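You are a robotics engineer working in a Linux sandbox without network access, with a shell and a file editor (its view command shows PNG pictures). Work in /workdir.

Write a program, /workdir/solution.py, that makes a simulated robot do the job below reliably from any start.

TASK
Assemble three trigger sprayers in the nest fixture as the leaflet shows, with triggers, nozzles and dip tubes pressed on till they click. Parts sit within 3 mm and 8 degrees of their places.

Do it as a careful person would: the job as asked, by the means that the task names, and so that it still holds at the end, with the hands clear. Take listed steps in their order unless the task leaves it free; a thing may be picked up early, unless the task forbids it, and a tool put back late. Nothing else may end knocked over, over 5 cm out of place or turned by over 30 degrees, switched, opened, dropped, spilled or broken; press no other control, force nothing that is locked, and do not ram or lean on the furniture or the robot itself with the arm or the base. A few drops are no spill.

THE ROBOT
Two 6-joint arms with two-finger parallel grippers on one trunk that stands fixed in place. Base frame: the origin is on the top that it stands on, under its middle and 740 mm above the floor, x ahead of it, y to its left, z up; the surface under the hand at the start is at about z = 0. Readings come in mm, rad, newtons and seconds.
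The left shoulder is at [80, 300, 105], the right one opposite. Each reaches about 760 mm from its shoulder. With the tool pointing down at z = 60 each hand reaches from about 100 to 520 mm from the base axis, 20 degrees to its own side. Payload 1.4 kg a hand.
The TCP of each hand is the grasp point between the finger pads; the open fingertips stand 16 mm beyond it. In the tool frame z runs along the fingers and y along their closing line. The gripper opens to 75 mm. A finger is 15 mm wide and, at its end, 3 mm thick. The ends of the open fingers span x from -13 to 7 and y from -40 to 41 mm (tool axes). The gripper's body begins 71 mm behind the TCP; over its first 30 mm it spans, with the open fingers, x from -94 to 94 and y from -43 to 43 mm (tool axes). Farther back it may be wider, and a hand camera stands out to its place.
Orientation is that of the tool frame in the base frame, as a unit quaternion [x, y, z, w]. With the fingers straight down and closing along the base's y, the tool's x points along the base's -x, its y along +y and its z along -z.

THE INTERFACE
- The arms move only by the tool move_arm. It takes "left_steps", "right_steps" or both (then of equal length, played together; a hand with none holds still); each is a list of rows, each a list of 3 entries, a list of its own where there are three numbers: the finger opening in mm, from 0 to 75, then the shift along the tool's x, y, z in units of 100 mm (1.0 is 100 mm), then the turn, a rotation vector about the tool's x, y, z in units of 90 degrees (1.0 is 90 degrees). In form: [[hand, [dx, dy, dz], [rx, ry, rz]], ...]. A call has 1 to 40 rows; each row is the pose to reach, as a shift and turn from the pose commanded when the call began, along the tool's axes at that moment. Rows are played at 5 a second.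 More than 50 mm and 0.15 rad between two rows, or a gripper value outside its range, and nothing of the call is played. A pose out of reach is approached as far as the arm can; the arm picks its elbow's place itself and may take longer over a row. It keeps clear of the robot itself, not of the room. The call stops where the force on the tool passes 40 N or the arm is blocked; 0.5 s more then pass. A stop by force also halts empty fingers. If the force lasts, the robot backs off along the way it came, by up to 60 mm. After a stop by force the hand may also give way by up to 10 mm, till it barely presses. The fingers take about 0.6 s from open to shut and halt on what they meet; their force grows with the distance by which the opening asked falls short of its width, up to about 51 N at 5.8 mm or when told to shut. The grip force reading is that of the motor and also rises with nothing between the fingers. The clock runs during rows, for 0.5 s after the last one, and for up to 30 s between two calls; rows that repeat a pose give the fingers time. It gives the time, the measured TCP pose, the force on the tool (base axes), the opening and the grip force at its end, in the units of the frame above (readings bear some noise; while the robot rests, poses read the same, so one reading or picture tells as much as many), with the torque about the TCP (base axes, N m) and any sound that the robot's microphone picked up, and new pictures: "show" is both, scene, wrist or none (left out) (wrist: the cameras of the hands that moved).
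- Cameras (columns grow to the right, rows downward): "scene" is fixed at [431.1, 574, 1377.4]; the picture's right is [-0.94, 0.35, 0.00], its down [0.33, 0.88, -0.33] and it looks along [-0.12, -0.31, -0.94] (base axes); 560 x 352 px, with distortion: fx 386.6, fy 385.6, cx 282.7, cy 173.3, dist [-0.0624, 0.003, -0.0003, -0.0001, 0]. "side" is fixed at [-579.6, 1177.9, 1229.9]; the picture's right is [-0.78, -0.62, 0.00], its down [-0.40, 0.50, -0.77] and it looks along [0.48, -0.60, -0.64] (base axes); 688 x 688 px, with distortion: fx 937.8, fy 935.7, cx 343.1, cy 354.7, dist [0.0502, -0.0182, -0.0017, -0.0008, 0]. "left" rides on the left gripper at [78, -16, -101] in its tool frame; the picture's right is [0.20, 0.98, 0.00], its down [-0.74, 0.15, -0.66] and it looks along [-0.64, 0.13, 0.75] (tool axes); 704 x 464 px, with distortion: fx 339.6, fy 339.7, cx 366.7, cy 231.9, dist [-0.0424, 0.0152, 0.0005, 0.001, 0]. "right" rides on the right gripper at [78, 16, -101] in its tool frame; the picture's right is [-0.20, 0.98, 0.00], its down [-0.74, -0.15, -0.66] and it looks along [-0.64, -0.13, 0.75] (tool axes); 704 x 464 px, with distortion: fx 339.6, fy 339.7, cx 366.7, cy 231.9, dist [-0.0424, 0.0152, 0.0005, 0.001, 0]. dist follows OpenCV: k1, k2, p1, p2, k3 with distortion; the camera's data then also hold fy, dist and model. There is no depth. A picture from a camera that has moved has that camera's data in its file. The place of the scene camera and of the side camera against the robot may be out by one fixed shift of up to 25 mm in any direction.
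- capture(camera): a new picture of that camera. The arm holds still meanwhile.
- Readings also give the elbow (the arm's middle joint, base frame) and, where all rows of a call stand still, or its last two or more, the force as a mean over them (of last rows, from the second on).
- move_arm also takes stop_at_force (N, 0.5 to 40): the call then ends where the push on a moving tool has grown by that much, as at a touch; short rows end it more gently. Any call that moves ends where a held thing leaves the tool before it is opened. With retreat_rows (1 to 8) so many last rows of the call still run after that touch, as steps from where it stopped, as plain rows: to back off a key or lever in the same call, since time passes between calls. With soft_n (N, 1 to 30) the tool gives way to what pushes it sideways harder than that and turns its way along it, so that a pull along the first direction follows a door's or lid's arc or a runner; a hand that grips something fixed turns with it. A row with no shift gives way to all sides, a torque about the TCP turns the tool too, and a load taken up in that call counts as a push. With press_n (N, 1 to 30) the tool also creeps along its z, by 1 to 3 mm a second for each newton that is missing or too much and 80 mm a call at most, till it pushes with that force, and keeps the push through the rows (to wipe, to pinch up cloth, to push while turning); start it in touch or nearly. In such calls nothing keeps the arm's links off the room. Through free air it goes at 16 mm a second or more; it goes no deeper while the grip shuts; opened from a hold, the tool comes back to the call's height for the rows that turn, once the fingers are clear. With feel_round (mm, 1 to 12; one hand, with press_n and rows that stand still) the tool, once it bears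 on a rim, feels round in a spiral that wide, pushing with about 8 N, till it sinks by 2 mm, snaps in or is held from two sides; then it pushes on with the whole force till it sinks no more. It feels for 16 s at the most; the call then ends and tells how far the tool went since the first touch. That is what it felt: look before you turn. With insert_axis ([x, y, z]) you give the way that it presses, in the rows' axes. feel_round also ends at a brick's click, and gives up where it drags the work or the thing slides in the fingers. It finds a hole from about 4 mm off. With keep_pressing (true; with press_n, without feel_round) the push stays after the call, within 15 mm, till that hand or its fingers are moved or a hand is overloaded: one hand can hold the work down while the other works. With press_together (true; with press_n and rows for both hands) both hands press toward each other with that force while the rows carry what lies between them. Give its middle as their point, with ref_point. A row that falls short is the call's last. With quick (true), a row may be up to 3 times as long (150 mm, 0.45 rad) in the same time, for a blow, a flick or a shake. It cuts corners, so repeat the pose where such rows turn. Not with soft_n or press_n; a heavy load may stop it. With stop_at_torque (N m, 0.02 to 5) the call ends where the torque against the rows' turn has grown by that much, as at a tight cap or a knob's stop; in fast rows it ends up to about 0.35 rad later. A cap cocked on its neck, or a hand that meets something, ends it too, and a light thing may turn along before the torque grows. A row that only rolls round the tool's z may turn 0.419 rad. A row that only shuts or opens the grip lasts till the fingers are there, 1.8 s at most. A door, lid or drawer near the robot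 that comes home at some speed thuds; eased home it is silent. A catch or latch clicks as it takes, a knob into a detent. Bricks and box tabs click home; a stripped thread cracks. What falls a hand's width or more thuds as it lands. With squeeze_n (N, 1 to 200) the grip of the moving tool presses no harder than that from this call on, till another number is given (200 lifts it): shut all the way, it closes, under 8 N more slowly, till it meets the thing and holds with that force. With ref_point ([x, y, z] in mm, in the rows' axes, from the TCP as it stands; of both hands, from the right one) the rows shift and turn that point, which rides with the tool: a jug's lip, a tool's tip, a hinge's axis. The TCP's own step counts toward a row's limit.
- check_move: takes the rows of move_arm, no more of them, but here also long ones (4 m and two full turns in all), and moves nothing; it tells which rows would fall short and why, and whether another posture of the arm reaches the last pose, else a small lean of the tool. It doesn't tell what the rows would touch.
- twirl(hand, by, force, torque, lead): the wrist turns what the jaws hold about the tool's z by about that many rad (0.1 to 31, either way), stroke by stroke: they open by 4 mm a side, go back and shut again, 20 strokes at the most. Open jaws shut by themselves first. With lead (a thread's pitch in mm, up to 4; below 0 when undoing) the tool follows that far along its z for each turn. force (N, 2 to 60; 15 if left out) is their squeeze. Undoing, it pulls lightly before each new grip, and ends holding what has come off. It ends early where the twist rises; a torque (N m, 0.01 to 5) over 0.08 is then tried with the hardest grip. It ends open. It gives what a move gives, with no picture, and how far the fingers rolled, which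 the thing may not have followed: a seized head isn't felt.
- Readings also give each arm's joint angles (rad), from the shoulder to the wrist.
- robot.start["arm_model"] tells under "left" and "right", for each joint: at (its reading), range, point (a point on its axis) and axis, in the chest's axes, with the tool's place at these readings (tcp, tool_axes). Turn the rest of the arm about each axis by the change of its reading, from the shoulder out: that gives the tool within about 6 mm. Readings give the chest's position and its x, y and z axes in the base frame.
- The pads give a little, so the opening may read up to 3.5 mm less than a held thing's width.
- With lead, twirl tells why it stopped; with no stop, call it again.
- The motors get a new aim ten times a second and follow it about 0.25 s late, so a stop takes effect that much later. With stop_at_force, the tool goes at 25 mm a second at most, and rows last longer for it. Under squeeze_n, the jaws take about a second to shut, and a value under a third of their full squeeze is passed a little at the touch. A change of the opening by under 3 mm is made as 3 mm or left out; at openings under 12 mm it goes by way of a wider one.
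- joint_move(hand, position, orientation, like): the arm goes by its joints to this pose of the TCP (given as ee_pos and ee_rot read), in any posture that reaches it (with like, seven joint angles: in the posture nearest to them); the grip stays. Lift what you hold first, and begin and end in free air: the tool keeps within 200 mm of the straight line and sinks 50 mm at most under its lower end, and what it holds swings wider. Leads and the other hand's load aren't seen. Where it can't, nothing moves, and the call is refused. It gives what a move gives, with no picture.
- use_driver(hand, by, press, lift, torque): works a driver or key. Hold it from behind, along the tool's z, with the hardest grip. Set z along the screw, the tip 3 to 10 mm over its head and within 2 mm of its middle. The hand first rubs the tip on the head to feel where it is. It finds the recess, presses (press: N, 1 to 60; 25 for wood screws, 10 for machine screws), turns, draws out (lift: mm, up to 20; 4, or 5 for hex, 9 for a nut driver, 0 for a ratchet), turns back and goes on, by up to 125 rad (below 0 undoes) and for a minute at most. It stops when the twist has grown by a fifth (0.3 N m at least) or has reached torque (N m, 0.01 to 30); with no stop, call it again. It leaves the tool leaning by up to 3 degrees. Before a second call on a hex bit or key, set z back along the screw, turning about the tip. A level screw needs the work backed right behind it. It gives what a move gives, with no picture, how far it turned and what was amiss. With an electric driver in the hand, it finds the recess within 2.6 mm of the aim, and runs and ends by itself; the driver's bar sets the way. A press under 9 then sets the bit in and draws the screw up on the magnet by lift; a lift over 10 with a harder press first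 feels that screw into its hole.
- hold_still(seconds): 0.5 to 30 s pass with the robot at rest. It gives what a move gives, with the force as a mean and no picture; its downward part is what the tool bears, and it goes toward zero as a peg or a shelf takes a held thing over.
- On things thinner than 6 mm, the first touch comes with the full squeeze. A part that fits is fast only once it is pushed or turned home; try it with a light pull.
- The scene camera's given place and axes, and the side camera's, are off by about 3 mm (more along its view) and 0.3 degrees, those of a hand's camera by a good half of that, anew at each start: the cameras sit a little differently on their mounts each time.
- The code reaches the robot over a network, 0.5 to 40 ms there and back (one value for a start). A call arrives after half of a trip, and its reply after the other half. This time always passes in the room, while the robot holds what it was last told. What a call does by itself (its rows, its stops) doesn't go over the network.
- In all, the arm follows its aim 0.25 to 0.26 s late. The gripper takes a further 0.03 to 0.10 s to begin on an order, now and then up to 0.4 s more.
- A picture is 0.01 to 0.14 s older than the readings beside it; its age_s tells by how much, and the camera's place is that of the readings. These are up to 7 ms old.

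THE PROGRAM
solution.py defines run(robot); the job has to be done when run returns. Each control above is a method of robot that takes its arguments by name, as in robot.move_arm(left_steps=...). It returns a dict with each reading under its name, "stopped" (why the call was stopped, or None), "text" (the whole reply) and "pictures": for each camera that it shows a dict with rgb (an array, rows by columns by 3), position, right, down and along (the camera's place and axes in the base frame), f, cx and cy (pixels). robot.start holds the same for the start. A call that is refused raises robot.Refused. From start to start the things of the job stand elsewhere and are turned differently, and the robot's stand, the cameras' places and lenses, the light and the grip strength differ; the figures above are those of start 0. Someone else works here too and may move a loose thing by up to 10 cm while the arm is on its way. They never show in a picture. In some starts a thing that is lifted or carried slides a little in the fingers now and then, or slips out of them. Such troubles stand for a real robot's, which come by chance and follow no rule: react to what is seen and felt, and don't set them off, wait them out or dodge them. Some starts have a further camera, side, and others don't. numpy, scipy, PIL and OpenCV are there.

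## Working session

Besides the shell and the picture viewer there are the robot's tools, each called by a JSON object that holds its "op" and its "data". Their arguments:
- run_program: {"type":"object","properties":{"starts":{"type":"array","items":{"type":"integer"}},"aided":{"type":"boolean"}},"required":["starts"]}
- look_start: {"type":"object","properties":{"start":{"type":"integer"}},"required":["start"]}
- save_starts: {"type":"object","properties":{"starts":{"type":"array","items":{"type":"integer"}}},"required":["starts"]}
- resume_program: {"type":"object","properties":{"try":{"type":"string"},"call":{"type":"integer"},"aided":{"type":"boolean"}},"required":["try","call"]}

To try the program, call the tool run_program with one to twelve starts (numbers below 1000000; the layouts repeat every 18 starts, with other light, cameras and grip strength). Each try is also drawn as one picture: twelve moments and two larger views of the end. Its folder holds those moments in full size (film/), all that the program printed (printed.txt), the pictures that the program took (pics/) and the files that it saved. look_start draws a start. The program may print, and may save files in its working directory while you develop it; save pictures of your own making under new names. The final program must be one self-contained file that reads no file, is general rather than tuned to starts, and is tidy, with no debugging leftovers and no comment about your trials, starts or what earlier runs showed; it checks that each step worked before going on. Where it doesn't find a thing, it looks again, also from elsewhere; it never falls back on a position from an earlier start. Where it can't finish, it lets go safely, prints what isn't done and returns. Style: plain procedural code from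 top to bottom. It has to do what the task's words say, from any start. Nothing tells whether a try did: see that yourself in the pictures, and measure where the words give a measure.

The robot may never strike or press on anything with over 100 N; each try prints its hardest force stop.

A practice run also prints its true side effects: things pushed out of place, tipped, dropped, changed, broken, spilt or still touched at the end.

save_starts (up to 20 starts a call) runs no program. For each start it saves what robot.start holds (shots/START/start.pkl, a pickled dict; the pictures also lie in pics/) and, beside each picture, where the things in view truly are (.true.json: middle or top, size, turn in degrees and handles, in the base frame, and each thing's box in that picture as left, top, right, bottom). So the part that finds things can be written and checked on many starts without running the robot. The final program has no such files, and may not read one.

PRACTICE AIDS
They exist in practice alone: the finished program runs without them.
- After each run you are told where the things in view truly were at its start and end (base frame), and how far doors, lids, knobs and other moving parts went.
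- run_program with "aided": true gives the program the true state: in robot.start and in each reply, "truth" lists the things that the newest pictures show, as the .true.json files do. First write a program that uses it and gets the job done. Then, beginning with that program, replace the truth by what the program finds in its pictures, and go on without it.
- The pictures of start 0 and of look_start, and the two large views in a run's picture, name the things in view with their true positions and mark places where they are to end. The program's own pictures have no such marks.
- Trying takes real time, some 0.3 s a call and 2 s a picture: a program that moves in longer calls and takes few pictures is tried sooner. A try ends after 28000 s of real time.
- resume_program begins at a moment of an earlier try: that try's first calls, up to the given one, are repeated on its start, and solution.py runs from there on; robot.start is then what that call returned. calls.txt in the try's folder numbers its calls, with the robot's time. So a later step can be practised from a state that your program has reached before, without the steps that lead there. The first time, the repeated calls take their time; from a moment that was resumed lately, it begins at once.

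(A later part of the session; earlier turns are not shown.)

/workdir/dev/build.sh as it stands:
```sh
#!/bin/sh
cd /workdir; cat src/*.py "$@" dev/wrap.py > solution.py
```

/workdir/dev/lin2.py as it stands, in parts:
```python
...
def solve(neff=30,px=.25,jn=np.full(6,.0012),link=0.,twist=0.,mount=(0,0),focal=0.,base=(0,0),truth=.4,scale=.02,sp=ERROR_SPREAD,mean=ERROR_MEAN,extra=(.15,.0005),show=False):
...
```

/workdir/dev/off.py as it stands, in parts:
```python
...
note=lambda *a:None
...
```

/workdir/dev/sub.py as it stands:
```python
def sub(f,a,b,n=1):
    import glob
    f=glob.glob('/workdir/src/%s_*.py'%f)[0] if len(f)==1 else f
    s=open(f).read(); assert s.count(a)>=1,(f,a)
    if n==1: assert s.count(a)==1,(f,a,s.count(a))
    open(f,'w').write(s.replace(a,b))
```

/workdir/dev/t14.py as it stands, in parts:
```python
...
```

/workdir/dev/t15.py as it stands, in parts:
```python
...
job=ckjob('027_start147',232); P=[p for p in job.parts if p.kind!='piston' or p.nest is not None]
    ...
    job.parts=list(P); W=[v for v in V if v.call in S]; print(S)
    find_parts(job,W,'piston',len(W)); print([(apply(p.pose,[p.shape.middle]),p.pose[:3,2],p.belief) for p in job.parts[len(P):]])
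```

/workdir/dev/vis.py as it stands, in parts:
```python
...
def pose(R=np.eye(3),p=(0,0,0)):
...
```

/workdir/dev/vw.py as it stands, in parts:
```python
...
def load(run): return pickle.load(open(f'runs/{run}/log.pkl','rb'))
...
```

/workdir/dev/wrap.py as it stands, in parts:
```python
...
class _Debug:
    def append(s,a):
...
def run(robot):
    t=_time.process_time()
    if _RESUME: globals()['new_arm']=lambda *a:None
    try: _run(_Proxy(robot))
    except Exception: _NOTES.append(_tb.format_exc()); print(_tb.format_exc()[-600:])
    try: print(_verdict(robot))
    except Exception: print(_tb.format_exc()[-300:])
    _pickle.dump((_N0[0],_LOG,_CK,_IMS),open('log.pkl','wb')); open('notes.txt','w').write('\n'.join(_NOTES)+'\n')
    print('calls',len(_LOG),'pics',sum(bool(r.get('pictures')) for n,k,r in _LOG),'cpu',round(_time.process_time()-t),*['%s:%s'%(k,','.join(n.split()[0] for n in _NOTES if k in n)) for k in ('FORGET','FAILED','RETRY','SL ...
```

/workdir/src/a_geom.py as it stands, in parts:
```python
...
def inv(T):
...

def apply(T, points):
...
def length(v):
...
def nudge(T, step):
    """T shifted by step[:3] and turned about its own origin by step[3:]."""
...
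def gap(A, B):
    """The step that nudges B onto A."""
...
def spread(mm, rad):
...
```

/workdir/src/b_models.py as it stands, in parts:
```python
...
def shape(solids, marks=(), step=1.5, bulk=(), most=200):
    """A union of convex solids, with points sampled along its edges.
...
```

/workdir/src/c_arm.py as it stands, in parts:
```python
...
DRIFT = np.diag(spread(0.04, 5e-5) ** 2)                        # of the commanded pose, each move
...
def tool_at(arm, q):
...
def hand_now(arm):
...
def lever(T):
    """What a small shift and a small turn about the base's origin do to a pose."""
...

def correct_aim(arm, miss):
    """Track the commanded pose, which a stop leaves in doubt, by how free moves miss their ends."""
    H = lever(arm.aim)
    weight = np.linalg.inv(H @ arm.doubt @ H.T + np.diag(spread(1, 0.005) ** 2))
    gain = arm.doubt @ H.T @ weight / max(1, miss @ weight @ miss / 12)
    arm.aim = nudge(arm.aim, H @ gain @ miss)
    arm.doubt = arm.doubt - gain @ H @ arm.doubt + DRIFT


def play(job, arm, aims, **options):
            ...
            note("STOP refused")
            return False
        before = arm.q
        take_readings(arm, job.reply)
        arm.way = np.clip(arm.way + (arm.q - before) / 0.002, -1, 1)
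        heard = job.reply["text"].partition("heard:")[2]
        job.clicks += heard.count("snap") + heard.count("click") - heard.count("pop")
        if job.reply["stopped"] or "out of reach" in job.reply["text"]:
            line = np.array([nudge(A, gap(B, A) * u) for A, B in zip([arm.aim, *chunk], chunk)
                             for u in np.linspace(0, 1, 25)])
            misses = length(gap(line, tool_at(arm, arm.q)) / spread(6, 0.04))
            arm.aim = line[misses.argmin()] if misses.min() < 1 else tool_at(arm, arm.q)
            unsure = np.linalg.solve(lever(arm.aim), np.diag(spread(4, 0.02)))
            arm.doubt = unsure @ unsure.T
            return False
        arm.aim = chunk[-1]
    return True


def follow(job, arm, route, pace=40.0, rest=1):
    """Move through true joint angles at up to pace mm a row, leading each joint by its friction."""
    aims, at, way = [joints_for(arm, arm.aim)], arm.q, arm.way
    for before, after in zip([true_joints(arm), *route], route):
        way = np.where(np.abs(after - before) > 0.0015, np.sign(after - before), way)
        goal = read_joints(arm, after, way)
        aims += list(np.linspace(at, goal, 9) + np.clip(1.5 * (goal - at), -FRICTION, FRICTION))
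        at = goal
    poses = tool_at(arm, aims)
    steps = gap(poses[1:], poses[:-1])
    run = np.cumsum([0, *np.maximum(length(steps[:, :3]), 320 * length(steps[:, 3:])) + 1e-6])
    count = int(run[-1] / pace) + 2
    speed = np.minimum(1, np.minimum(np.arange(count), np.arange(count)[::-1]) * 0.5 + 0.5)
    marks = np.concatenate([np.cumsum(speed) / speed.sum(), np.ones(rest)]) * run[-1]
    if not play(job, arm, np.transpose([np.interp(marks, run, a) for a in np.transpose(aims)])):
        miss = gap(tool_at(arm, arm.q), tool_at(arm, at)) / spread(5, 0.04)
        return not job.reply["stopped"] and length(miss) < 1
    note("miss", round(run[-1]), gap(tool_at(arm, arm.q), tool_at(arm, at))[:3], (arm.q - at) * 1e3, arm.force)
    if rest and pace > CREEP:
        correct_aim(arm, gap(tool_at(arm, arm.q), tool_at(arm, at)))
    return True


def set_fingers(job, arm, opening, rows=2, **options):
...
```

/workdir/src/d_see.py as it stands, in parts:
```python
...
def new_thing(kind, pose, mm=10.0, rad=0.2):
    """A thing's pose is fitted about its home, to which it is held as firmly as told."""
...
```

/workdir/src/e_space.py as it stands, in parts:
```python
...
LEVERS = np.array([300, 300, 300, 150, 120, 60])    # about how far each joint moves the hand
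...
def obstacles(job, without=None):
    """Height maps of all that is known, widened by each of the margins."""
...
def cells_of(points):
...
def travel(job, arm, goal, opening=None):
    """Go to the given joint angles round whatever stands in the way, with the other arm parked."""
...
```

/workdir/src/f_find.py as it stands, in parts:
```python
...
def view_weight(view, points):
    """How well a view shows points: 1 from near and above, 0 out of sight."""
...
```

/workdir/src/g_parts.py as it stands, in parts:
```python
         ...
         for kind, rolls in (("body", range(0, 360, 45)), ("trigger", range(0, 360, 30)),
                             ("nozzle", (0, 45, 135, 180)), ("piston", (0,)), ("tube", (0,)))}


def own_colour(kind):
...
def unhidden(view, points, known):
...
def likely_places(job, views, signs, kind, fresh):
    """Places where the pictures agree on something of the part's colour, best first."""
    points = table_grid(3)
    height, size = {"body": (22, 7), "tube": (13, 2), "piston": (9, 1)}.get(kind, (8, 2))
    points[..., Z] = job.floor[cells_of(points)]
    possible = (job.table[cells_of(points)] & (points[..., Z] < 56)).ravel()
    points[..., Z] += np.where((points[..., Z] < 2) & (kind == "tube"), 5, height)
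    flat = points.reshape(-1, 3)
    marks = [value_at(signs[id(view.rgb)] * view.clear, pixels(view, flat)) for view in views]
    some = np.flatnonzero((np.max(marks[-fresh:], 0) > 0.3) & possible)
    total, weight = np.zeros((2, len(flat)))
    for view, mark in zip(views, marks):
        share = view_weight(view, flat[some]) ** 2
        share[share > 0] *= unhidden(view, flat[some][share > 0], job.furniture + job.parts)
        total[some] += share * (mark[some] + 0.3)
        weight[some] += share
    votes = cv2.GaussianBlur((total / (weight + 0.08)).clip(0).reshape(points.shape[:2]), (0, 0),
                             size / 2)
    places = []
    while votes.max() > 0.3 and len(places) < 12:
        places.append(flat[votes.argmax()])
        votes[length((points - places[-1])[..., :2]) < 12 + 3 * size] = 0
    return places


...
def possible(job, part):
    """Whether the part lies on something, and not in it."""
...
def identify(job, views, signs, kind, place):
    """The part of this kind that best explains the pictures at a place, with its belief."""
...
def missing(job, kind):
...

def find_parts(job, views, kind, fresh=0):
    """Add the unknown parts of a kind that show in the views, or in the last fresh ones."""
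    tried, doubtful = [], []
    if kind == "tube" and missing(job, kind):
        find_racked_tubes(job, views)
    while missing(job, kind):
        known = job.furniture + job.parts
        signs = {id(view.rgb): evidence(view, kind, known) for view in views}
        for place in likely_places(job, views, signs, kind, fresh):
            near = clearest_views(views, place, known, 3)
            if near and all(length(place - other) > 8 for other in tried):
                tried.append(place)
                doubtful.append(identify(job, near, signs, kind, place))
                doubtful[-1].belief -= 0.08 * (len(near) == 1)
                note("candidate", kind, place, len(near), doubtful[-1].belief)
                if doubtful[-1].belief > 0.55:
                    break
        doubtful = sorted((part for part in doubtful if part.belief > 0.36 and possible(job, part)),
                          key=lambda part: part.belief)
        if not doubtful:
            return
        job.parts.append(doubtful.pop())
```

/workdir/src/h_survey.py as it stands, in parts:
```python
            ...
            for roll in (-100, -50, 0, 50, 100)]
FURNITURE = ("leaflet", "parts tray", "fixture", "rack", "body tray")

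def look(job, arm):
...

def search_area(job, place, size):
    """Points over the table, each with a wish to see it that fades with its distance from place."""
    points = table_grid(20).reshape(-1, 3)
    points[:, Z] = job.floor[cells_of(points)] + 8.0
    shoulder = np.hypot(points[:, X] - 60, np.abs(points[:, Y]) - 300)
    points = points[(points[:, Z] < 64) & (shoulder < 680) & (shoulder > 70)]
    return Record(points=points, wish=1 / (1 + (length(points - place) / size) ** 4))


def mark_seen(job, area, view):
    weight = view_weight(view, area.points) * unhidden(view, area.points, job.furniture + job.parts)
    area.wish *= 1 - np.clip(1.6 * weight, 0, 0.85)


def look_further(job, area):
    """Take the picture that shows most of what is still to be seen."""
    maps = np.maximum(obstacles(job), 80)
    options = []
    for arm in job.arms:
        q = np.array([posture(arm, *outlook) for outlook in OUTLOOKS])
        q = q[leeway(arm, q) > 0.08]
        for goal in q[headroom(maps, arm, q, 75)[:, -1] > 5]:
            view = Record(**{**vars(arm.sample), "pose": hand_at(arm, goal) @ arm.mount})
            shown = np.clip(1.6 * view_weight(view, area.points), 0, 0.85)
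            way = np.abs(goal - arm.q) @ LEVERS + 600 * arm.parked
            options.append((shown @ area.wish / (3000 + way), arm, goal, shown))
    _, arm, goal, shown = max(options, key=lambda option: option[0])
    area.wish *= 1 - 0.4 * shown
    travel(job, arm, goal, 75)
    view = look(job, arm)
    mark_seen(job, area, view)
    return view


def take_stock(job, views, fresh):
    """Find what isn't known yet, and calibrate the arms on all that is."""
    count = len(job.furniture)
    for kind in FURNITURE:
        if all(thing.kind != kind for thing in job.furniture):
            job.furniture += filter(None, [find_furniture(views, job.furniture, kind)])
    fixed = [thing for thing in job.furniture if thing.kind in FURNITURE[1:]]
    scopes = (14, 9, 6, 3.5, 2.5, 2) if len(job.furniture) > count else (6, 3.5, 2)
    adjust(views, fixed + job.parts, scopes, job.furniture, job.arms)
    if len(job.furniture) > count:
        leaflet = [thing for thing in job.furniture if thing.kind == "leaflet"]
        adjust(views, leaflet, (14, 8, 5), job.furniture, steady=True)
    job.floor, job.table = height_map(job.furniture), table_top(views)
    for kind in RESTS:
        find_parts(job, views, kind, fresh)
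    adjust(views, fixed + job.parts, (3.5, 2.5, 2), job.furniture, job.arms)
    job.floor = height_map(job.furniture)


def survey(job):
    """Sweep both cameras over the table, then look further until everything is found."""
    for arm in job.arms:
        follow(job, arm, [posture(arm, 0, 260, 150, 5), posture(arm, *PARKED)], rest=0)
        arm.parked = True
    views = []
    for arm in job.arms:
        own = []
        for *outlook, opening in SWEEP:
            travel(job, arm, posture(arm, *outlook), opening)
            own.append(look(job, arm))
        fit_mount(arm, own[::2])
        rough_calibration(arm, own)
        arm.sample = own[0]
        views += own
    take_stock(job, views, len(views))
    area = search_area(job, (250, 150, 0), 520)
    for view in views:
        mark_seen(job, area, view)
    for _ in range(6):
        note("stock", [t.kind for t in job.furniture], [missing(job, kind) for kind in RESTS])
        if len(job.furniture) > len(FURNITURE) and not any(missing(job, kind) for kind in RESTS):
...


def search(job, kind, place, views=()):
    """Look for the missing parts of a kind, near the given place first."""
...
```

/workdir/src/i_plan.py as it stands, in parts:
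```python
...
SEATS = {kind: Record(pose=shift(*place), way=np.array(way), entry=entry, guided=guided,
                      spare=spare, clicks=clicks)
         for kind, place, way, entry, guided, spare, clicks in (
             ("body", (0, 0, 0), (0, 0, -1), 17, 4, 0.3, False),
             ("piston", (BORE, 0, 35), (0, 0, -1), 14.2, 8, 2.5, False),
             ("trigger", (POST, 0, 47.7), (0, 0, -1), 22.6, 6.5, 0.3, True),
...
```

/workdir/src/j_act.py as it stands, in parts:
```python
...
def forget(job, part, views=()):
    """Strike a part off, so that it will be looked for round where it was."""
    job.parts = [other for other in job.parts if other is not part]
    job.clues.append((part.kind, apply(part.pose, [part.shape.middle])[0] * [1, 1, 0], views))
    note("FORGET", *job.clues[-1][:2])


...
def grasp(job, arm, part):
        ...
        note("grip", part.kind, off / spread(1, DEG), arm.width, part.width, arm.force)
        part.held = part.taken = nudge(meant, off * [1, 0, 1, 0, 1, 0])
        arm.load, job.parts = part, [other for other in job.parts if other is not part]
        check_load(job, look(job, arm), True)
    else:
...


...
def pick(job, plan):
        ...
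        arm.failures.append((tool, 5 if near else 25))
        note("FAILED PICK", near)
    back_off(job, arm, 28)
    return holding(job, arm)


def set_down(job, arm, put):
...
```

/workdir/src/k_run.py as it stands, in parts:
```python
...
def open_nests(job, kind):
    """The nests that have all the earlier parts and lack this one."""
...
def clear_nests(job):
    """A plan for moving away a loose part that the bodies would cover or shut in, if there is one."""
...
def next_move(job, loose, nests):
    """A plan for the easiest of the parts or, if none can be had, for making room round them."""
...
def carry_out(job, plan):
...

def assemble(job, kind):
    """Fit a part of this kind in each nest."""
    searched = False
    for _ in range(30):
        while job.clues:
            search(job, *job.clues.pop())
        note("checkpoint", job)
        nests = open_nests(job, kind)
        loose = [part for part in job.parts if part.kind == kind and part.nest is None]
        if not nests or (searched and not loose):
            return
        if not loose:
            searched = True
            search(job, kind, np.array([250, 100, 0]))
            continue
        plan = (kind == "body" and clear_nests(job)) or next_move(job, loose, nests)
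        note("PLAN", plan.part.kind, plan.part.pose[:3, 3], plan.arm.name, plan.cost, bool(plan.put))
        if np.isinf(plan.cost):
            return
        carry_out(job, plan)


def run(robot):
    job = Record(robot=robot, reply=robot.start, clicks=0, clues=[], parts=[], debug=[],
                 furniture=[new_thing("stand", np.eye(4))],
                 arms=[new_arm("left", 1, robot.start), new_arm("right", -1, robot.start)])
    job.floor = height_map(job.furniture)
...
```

```bash
cd /workdir && cat > dev/t16.py <<'E'
import pickle,glob,re,sys,numpy as np
for run in sorted(glob.glob('runs/02[2-7]_start*')):
    try: n0,L,CK,IMS=pickle.load(open(run+'/log.pkl','rb'))
    except Exception as e: continue
    N=open(run+'/notes.txt').read().split('\n')
    stops=[(i+1,'left' if 'left_steps' in k else 'right',r['stopped']) for i,(n,k,r) in enumerate(L) if r.get('stopped')]
    if not stops: continue
    M={}
    for l in N:
        m=re.match(r'(\d+) miss (\d+) \[(.*?)\]',l)
        if m and int(m[2])>20: M[int(m[1])-n0]=np.array(m[3].split(),float)
    for c,a,why in stops:
        o='right' if a=='left' else 'left'
        bef=[k for k in M if k<c and o+'_steps' in L[k-1][1]][-8:-1]; aft=[k for k in M if k>c and o+'_steps' in L[k-1][1]][:5]
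        own=[k for k in M if k>c and a+'_steps' in L[k-1][1]][:3]
        f=lambda S:np.round(np.mean([M[k] for k in S],0),1) if S else None
        print(run[5:],c,a,why[28:60],'| other before',f(bef),'after',f(aft),aft[:1],'own',f(own))
E
python3 dev/t16.py
```

```text
025_start85 291 right d): the held thing left the tool | other before [-0.  -0.2 -0.3] after [-0.9  0.1  1.9] [315] own [0.2 0.8 0.4]
025_start85 359 right d): the held thing left the tool | other before [-1.1  0.3  1.4] after [ 1.8 -4.4  6.2] [379] own [-0.1  0.4 -0.5]
025_start85 376 right ): the held thing left the tool; | other before [-1.1  0.3  1.4] after [ 1.8 -4.4  6.2] [379] own [-1.   0.2 -0.9]
025_start93 344 right ): the held thing left the tool; | other before [ 0.2 -0.1 -0.3] after [ 1.4  2.  -1.1] [406] own [-0.2 -0.2  0. ]
025_start93 436 left : the held thing left the tool;  | other before [0.9 0.1 0.5] after [-2.8 -1.1  0.6] [557] own [ 0.1 -0.9 -0.6]
025_start93 554 left : the held thing left the tool;  | other before [0.9 0.1 0.5] after [-2.8 -1.1  0.6] [557] own [-1.7 -0.6  0.2]
025_start95 598 left ): the held thing left the tool; | other before [-0.1 -0.3 -0.6] after None [] own [-0.8  0.2 -0.7]
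025_start99 564 left : the arm was blocked; the comma | other before [ 0.5 -0.1 -0.1] after None [] own [ 3.5 -1.8 -2.4]
027_start147 229 right ): the held thing left the tool; | other before [-0.2  0.2 -0. ] after [ 2.2  2.2 -1.5] [234] own [0.4 0.1 0.6]
027_start149 504 left : the force on the tool passed i | other before [ 0.5 -0.2 -0.6] after None [] own [ 1.  -1.   0.5]
027_start150 359 left ): the held thing left the tool; | other before [0.2 0.2 0.5] after None [] own [ 0.2 -1.   0.9]
027_start155 111 left : the held thing left the tool;  | other before [ 0.4 -0.4 -0.4] after [ 1.7 -2.4 -2.9] [130] own [ 0.6  0.4 -0.5]
027_start155 127 left ): the held thing left the tool; | other before [ 0.4 -0.4 -0.4] after [ 1.7 -2.4 -2.9] [130] own [0.5 0.1 0.2]
027_start155 298 left : the held thing left the tool;  | other before [ 1.5 -2.8 -3. ] after [ 4.1 -4.6 -4.8] [323] own [-0.3  0.4  0.4]
027_start155 746 left : the held thing left the tool;  | other before [ 1.6 -4.6 -3.7] after None [] own [ 0.5 -0.6 -0.1]
```

```bash
cd /workdir/dev && cat > p.py <<'E'
from sub import sub
sub('c','''def correct_aim(arm, miss):
    """Track the commanded pose, which a stop leaves in doubt, by how free moves miss their ends."""
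    H = lever(arm.aim)
    weight = np.linalg.inv(H @ arm.doubt @ H.T + np.diag(spread(1, 0.005) ** 2))
    gain = arm.doubt @ H.T @ weight / max(1, miss @ weight @ miss / 12)
    arm.aim = nudge(arm.aim, H @ gain @ miss)
    arm.doubt = arm.doubt - gain @ H @ arm.doubt + DRIFT
''','''def guess_aim(arm, rows):
    """A stop resets the commanded pose to about where the hand is, or where it left the rows."""
    arm.aim = tool_at(arm, arm.q)
    line = [nudge(A, gap(B, A) * u) for A, B in zip(rows, rows[1:]) for u in np.linspace(0, 1, 25)]
    misses = [length(gap(T, arm.aim) / spread(6, 0.04)) for T in line]
    arm.aim = [arm.aim, *line][np.argmin([1, *misses])]
    unsure = np.linalg.solve(lever(arm.aim), np.diag(spread(4, 0.02)))
    arm.doubt = unsure @ unsure.T


def correct_aim(arm, miss):
    """Track the commanded pose, which a stop leaves in doubt, by how free moves miss their ends."""
    H = lever(arm.aim)
    weight = np.linalg.inv(H @ arm.doubt @ H.T + np.diag(spread(1, 0.005) ** 2))
    surprise = max(1, miss @ weight @ miss / 12)
    gain = arm.doubt @ H.T @ weight / surprise
    arm.aim = nudge(arm.aim, H @ gain @ miss)
    arm.doubt = arm.doubt - gain @ H @ arm.doubt + DRIFT
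    if surprise > 2 and length(arm.force) < 5:
        arm.doubt += 0.02 * np.outer(*[np.linalg.solve(H, miss)] * 2)
''')
sub('c','''            line = np.array([nudge(A, gap(B, A) * u) for A, B in zip([arm.aim, *chunk], chunk)
                             for u in np.linspace(0, 1, 25)])
            misses = length(gap(line, tool_at(arm, arm.q)) / spread(6, 0.04))
            arm.aim = line[misses.argmin()] if misses.min() < 1 else tool_at(arm, arm.q)
            unsure = np.linalg.solve(lever(arm.aim), np.diag(spread(4, 0.02)))
            arm.doubt = unsure @ unsure.T
            return False
''','''            for each in job.arms if job.reply["stopped"] else [arm]:
                guess_aim(each, [arm.aim, *chunk] if each is arm else [])
            return False
''')
sub('c','''    run = np.cumsum([0, *np.maximum(length(steps[:, :3]), 320 * length(steps[:, 3:])) + 1e-6])
    count = int(run[-1] / pace) + 2
''','''    gone = np.cumsum([0, *np.maximum(length(steps[:, :3]), 320 * length(steps[:, 3:])) + 1e-6])
    count = int(gone[-1] / pace) + 2
''')
sub('c','np.ones(rest)]) * run[-1]','np.ones(rest)]) * gone[-1]')
sub('c','np.interp(marks, run, a)','np.interp(marks, gone, a)')
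sub('c','round(run[-1])','round(gone[-1])')

sub('g','''def find_parts(job, views, kind, fresh=0):
    """Add the unknown parts of a kind that show in the views, or in the last fresh ones."""
    tried, doubtful = [], []
''','''def find_parts(job, views, kind, fresh, bar):
    """Add the unknown parts of a kind that show in the last fresh views.

    A find's belief has to pass the bar, and by more where earlier finds proved mistaken.
    """
    tried, finds = [], []
''')
sub('g','''                doubtful.append(identify(job, near, signs, kind, place))
                doubtful[-1].belief -= 0.08 * (len(near) == 1)
                note("candidate", kind, place, len(near), doubtful[-1].belief)
                if doubtful[-1].belief > 0.55:
                    break
        doubtful = sorted((part for part in doubtful if part.belief > 0.36 and possible(job, part)),
                          key=lambda part: part.belief)
        if not doubtful:
            return
        job.parts.append(doubtful.pop())
''','''                part = identify(job, near, signs, kind, place)
                part.belief -= 0.08 * (len(near) == 1)
                if part.belief > LIKELY:
                    part.belief -= 0.1 * sum(length((place - at)[:2]) < 20 for at in job.mistakes)
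                    finds.append(part)
                note("candidate", kind, place, len(near), part.belief)
                if part.belief > SURE:
                    break
        finds = sorted((part for part in finds if part.belief > bar and possible(job, part)),
                       key=lambda part: part.belief)
        if not finds:
            return
        job.parts.append(finds.pop())
''')
sub('g','''                             ("nozzle", (0, 45, 135, 180)), ("piston", (0,)), ("tube", (0,)))}
''','''                             ("nozzle", (0, 45, 135, 180)), ("piston", (0,)), ("tube", (0,)))}
LIKELY, SURE = 0.36, 0.55       # degrees of belief in a part
''')
sub('g','''    possible = (job.table[cells_of(points)] & (points[..., Z] < 56)).ravel()''','''    open_to = (job.table[cells_of(points)] & (points[..., Z] < 56)).ravel()''')
sub('g','''0) > 0.3) & possible)''','''0) > 0.3) & open_to)''')
sub('g','open_to','on_table',2)

sub('h','''def search_area(job, place, size):
    """Points over the table, each with a wish to see it that fades with its distance from place."""
''','''def search_area(job, places, size):
    """Points over the table, each with a wish to see it that fades away from the places."""
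''')
sub('h','''    return Record(points=points, wish=1 / (1 + (length(points - place) / size) ** 4))
''','''    far = length(points[:, None] - places).min(1)
    return Record(points=points, wish=1 / (1 + (far / size) ** 4))
''')
sub('h','''def mark_seen(job, area, view):
    weight = view_weight(view, area.points) * unhidden(view, area.points, job.furniture + job.parts)
    area.wish *= 1 - np.clip(1.6 * weight, 0, 0.85)
''','''def coverage(area, view, known=()):
    """How surely a view shows each point of the area, past the known things."""
    shown = np.clip(1.6 * view_weight(view, area.points), 0, 0.85)
    shown[shown > 0] *= unhidden(view, area.points[shown > 0], known)
    return shown


def mark_seen(job, area, view):
    area.wish *= 1 - coverage(area, view, job.furniture + job.parts)
''')
sub('h','''            shown = np.clip(1.6 * view_weight(view, area.points), 0, 0.85)
            way = np.abs(goal - arm.q) @ LEVERS + 600 * arm.parked
            options.append((shown @ area.wish / (3000 + way), arm, goal, shown))
    _, arm, goal, shown = max(options, key=lambda option: option[0])
    area.wish *= 1 - 0.4 * shown
    travel(job, arm, goal, 75)
    view = look(job, arm)
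''','''            wish = area.wish / (3000 + np.abs(goal - arm.q) @ LEVERS + 600 * arm.parked)
            options.append(Record(arm=arm, goal=goal, view=view, wish=wish))
    options.sort(key=lambda option: -coverage(area, option.view) @ option.wish)
    best = max(options[:12], key=lambda option: coverage(area, option.view, known) @ option.wish)
    area.wish *= 1 - 0.4 * coverage(area, best.view)
    travel(job, best.arm, best.goal, 75)
    view = look(job, best.arm)
''')
sub('h','''    maps = np.maximum(obstacles(job), 80)
''','''    maps, known = np.maximum(obstacles(job), 80), job.furniture + job.parts
''')
sub('h','find_parts(job, views, kind, fresh)','find_parts(job, views, kind, fresh, LIKELY)')
sub('h','search_area(job, (250, 150, 0), 520)','search_area(job, [MIDDLE], 520)')
sub('h','''FURNITURE = (''','''MIDDLE = (250, 150, 0)          # of the table in front of the robot
FURNITURE = (''')
s=open('/workdir/src/h_survey.py').read()
s=s[:s.index('def search(job')]+'''def search(job, kind, places, size, views):
    """Look for the missing parts of a kind, near the places first.

    A sure find ends it at once; the doubtful ones get their turn after every four looks.
    """
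    views, area = list(views), search_area(job, places, size)
    for view in views:
        mark_seen(job, area, view)
    for count in range(21):
        if count and missing(job, kind):
            views.append(look_further(job, area))
        if count % 4:
            find_parts(job, views, kind, 1, SURE)
        elif views:
            find_parts(job, views, kind, len(views), SURE - 0.03 * count)
'''
open('/workdir/src/h_survey.py','w').write(s)

sub('j','''    """Strike a part off, so that it will be looked for round where it was."""
    job.parts = [other for other in job.parts if other is not part]
    job.clues.append((part.kind, apply(part.pose, [part.shape.middle])[0] * [1, 1, 0], views))
    note("FORGET", *job.clues[-1][:2])
''','''    """Strike a part off, to be looked for round where it seemed to be and where it surely was."""
    job.parts = [other for other in job.parts if other is not part]
    place = apply(part.pose, [part.shape.middle])[0] * [1, 1, 0]
    if part.belief > SURE:
        job.last_seen[part.kind] = place
    else:
        job.mistakes.append(place)
    job.clues.append((part.kind, [place, job.last_seen[part.kind]], 130, views))
    note("FORGET", part.kind, place, part.belief)
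''')
sub('j','''        part.held = part.taken = nudge(meant, off * [1, 0, 1, 0, 1, 0])
''','''        part.held = part.taken = nudge(meant, off * [1, 0, 1, 0, 1, 0])
        part.belief = 1.0
''')
sub('j','''        note("FAILED PICK", near)
''','''        note("FAILED PICK", near)
        part.belief -= 0.1
        if part.belief < 0.25:
            forget(job, part)
''')
s=open('/workdir/src/k_run.py').read()
a,b=s.index('def assemble('),s.index('def run(')
s=s[:a]+'''def assemble(job, kind):
    """Fit a part of this kind in each nest. Where none can be had, look anew and ever wider."""
    widths = [500, 250, 130]
    for _ in range(40):
        while job.clues:
            search(job, *job.clues.pop())
        note("checkpoint", job)
        nests = open_nests(job, kind)
        loose = [part for part in job.parts if part.kind == kind and part.nest is None]
        plan = Record(cost=np.inf)
        if nests and loose:
            plan = (kind == "body" and clear_nests(job)) or next_move(job, loose, nests)
            note("PLAN", plan.part.kind, plan.part.pose[:3, 3], plan.arm.name, plan.cost, bool(plan.put))
        if plan.cost < np.inf:
            carry_out(job, plan)
        elif nests and widths:
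            job.clues.append((kind, [job.last_seen[kind]], widths.pop(), ()))
            for part in loose:
                forget(job, part)
        else:
            return


'''+s[b:]
open('/workdir/src/k_run.py','w').write(s)
sub('k','''    job = Record(robot=robot, reply=robot.start, clicks=0, clues=[], parts=[], debug=[],
                 furniture=[new_thing("stand", np.eye(4))],
''','''    job = Record(robot=robot, reply=robot.start, clicks=0, debug=[],
                 furniture=[new_thing("stand", np.eye(4))], parts=[],
                 clues=[], mistakes=[], last_seen=dict.fromkeys(SEATS, MIDDLE),
''')
E
python3 p.py; cd ..; cat dev/ck.py dev/off.py | head -40; grep -n "def in_sight" -A12 src/d_see.py; grep -n "def hidden" -A22 src/*.py;  grep -n "def view_weight" -A14 src/*.py
```

```text
"""load a checkpoint as a job"""
import sys; sys.path.insert(0,'/workdir/dev')
from off import *
import zlib
def ckjob(run,call):
    n0,L,CK,IMS=pickle.load(open('/workdir/runs/%s/log.pkl'%run,'rb'))
    k=max(c for c in CK if c<=call); c=pickle.loads(zlib.decompress(CK[k]))
    job=Record(arms=[Record(**{**a,'sample':Record(**a['sample'])}) for a in c['arms']],table=c['table'],debug=[],clues=[],clicks=0)
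    job.furniture,job.parts=([Record(**{**vars(new_thing(t['kind'],t['pose'])),**t}) for t in c[k]] for k in('furniture','parts')); job.floor=height_map(job.furniture)
    job.fixture=[t for t in job.furniture if t.kind=='fixture'][0]
    return job
"""offline helpers around src/*"""
import sys,glob,pickle,time,os; sys.path.insert(0,'/workdir/dev')
for f in sorted(glob.glob('/workdir/src/*.py')): exec(compile(open(f).read(),f,'exec'))
from vw import mont
from mock import truth
np.set_printoptions(linewidth=200,suppress=True,precision=2)
RUNS=sorted(glob.glob('/workdir/runs/011_*'))
def nominal(s):
    T=shift(77.6,-16*s,-101.5); T[:3,:3]=Rotation.from_matrix(np.array([[.2*s,.98,0],[-.74,.15*s,-.66],[-.64,.13*s,.75]]).T).as_matrix(); return nudge(T,[0,0,0,0,0,-.0035*s])
def load_views(run):
    L=pickle.load(open(run+'/log.pkl','rb'))
    arms={n:Record(name=n,side=s,error=ERROR_MEAN.copy(),mount=nominal(s),trim=np.eye(4),table_colour=np.log([88,113,143])) for n,s in(('left',1),('right',-1))}; V=[]
    for a in arms.values(): a.first=np.array([0.003,0.435,1.272,1.429,1.56,0.0]); a.first_terms=error_terms(a,a.first,np.zeros(6)); set_error(a,ERROR_MEAN)
    for r in L:
        a=arms[r['h']]; a.q,a.way,a.width=r['q'],r['way'],r['w']; V.append(new_view(a,r['raw']))
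    return list(arms.values()),V
def overlay(v,things,size=500,pad=15,gamma=.7,crop=None,dots=True):
    U=[pixels(v,apply(t.pose,t.shape.points[visible_edges(v,t,list(things)+own_fingers(v))])) for t in things]
    A=np.array([[0,0],v.size]) if crop is None else pixels(v,np.vstack([apply(t.pose,t.shape.corners) for t in crop])).clip(0,v.size)
    if crop is None: pad=0
    lo,hi=A.min(0)-pad,A.max(0)+pad; s=size/(hi-lo).max()
    im=cv2.warpAffine(v.rgb,np.array([[-s,0,s*hi[0]],[0,-s,s*hi[1]]]),tuple(((hi-lo)*s).astype(int).tolist()),flags=cv2.INTER_CUBIC)
    im=((im/255.)**gamma*255).astype(np.uint8)
    if dots:
      for k,u in enumerate(U):
        for x,y in (hi-u)*s: cv2.circle(im,(int(x*16),int(y*16)),8,[(255,0,0),(0,255,0),(255,255,0),(255,0,255)][k%4],-1,cv2.LINE_AA,4)
    return im
def mosaic(V,x0=-80,x1=720,y0=-450,y1=780,s=1.,z=0,T=np.eye(4)):
    Yg,Xg=np.meshgrid(np.arange(y1,y0,-1/s),np.arange(x1,x0,-1/s)); P=apply(T,np.stack([Xg,Yg,Xg*0+z],-1))
219:def in_sight(view, thing):
220-    x, y, z = apply(inv(view.pose) @ thing.pose, [thing.shape.middle])[0]
221-    size = thing.shape.radius
222-    return (abs(x) < 1.2 * z + 1.6 * size and -0.8 * z - 1.3 * size < y < 0.45 * z + 1.1 * size
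223-            and length([x, y, z]) < 500 + size)
224-
225-
226-def all_edges(views, things, others, scope):
227-    found = []
228-    for view in views:
229-        around = list({id(t): t for t in [*things, *others] if in_sight(view, t)}.values())
230-        around += own_fingers(view)
231-        found += [find_edges(view, t, around, scope) for t in things if in_sight(view, t)]
src/d_see.py:120:def hidden(thing, eye, points, slack):
src/d_see.py-121-    """Which points lie behind the thing, shrunk by slack, as seen from the eye."""
src/d_see.py-122-    back = inv(thing.pose)
src/d_see.py-123-    eye = apply(back, [eye])[0]
src/d_see.py-124-    lines = apply(back, points) - eye
src/d_see.py-125-    out = np.zeros(len(points), bool)
src/d_see.py-126-    centre = thing.shape.middle - eye
src/d_see.py-127-    nearest = lines * np.clip(lines @ centre / (lines ** 2).sum(1), 0, 1)[:, None]
src/d_see.py-128-    near = np.flatnonzero(length(nearest - centre) < thing.shape.radius + 2)
src/d_see.py-129-    for planes in thing.shape.planes if len(near) else ():
src/d_see.py-130-        rate = lines[near] @ planes[:, :3].T
src/d_see.py-131-        rate[np.abs(rate) < 1e-9] = 1e-9
src/d_see.py-132-        t = -(planes[:, :3] @ eye + planes[:, 3] + slack) / rate
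src/d_see.py-133-        out[near] |= np.where(rate < 0, t, 0).max(1) < np.where(rate > 0, t, 1).min(1).clip(max=1)
src/d_see.py-134-    return out
src/d_see.py-135-
src/d_see.py-136-
src/d_see.py-137-def facing(view, thing):
src/d_see.py-138-    """How squarely the two faces beside each edge sample look at the camera."""
src/d_see.py-139-    form = thing.shape
src/d_see.py-140-    toward = unit((inv(thing.pose) @ view.pose)[:3, 3] - form.points)
src/d_see.py-141-    return (toward * form.n1).sum(1), (toward * form.n2).sum(1)
src/d_see.py-142-
src/f_find.py:9:def view_weight(view, points):
src/f_find.py-10-    """How well a view shows points: 1 from near and above, 0 out of sight."""
src/f_find.py-11-    toward = view.pose[:3, 3] - points
src/f_find.py-12-    far = length(toward)
src/f_find.py-13-    return (value_at(view.clear, pixels(view, points)) * toward[..., Z] / far
src/f_find.py-14-            * 200 / np.maximum(far, 130))
src/f_find.py-15-
src/f_find.py-16-
src/f_find.py-17-def best_views(views, points, count):
src/f_find.py-18-    weights = np.array([view_weight(view, points).mean() for view in views])
src/f_find.py-19-    return [views[k] for k in np.argsort(-weights)[:count] if weights[k] > 0.05]
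src/f_find.py-20-
src/f_find.py-21-
src/f_find.py-22-def table_top(views):
src/f_find.py-23-    """A map of the table's extent: the hull of the places where its blue shows."""
```

```bash
cd /workdir && cat > dev/x_drop.py <<'E'


# ---- practice only: let go of some loads on the way, to exercise the recovery
_travel, _play = travel, play
_D = Record(rng=None, now=False, count=0)
class _Opener:
    def __init__(s, r, w): s.r, s.w, s.Refused = r, w, r.Refused
    def move_arm(s, **k):
        for key in k:
            if key.endswith('_steps'):
                for row in k[key][-5:]: row[0] = s.w
        return s.r.move_arm(**k)
def travel(job, arm, goal, opening=None):
    if _D.rng is None: _D.rng = np.random.default_rng(int(job.robot.start['pictures']['left']['rgb'].sum()))
    if arm.load and _D.count < 4 and _D.rng.random() < 0.2:
        _D.now = True
    return _travel(job, arm, goal, opening)
def play(job, arm, aims, **options):
    if not (_D.now and arm.load and len(aims) > 6): return _play(job, arm, aims, **options)
    _D.now = False; _D.count += 1
    k = _D.rng.integers(0, min(len(aims), 25)); aims = np.vstack([aims, [aims[-1]] * 5])[:k + 5]
    robot = job.robot; job.robot = _Opener(robot, float(min(75, arm.width + 8)))
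    _play(job, arm, aims); job.robot = robot
    note("DROPPED", arm.load.kind, hand_now(arm)[:3, 3])
    set_fingers(job, arm, 0, 4)
    return False
E
sed -i "s/for k in ('FORGET',/for k in ('DROPPED','FORGET',/" dev/wrap.py
sed -i "s/debug=\[\],clues=\[\],clicks=0)/debug=[],clues=[],clicks=0,mistakes=[],last_seen=dict.fromkeys(SEATS,MIDDLE))/" dev/ck.py
sed -i "s/'piston',len(W))/'piston',len(W),LIKELY)/" dev/t15.py
export OMP_NUM_THREADS=1; python3 dev/t15.py; dev/build.sh dev/x_drop.py; python3 -c "import solution"
```

```text
[232, 235, 237, 239, 241, 243, 245, 247, 249, 251, 253, 255, 257, 259, 261, 263, 265, 267, 269, 271, 273, 275, 277, 279, 282, 284, 286, 289] [0.8, 0.0, 0.0, 0.9, 0.9, 0.0, 0.6, 0.0, 0.0, 0.7, 0.0, 0.6, 0.9, 0.3, 0.0, 0.0, 0.0, 0.0, 0.0, 0.0, 0.0, 0.0, 0.0, 0.0, 0.7, 0.7, 0.6, 0.0]
[232]
   candidate piston [348.  26.  25.] 1 0.5430695733553113
   candidate piston [336.  35.  25.] 1 0.5313923133478289
   candidate piston [342. 164.  25.] 1 -0.08
   candidate piston [ 255. -109.   17.] 1 -0.08
   candidate piston [ 354. -199.   17.] 1 -0.08
   candidate piston [420. 194.  25.] 1 0.30029442424062436
   candidate piston [468.  83.   9.] 1 0.33981148883129453
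   candidate piston [ 339. -169.   17.] 1 0.041909772801775616
   candidate piston [444. 209.   9.] 1 0.45070669886246656
   candidate piston [ 324. -187.   17.] 1 -0.03
   candidate piston [324. -91.  17.] 1 -0.08
   candidate piston [345. 128.  39.] 1 0.11856621281886233
[(array([[341.52,  28.42,  20.92]]), array([ 0.91, -0.42,  0.  ]), np.float64(0.5430695733553113))]
[286]
   candidate piston [348.  26.  25.] 1 0.44566027293241456
   candidate piston [336.  35.  25.] 1 0.4406434415533093
   candidate piston [327. -91.  17.] 1 -0.08
   candidate piston [ 342. -166.   17.] 1 -0.019135196460145942
   candidate piston [ 336. -181.   17.] 1 -0.028289548512224774
   candidate piston [279. -22.   9.] 1 0.04785697305180488
   candidate piston [ 327. -211.   17.] 1 -0.08
   candidate piston [ 354. -202.   17.] 1 -0.08
   candidate piston [ 249. -145.   17.] 1 -0.08
   candidate piston [243. -22.   9.] 1 -0.08
   candidate piston [438. 221.   9.] 1 0.45329997958318174
   candidate piston [423. 203.  25.] 1 0.3228982394187019
[(array([[442.84, 217.68,   4.9 ]]), array([-0.98,  0.21, -0.  ]), np.float64(0.45329997958318174))]
[232, 235, 237, 239, 241, 243]
   candidate piston [348.  26.  25.] 3 0.4129925565353037
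   candidate piston [ 255. -109.   17.] 1 -0.08
   candidate piston [ 354. -199.   17.] 1 -0.08
   candidate piston [336.  35.  25.] 3 0.38297749352285904
   candidate piston [ 339. -169.   17.] 1 0.041909772801775616
   candidate piston [ 324. -187.   17.] 1 -0.03
   candidate piston [324. -91.  17.] 1 -0.08
   candidate piston [450. 371.   9.] 3 0.0
   candidate piston [471. 383.   9.] 1 0.3909608613115436
   candidate piston [513. 407.   9.] 1 0.3628417036456938
[(array([[343.78,  25.78,  20.91]]), array([ 0.91, -0.42,  0.  ]), np.float64(0.4129925565353037))]
```

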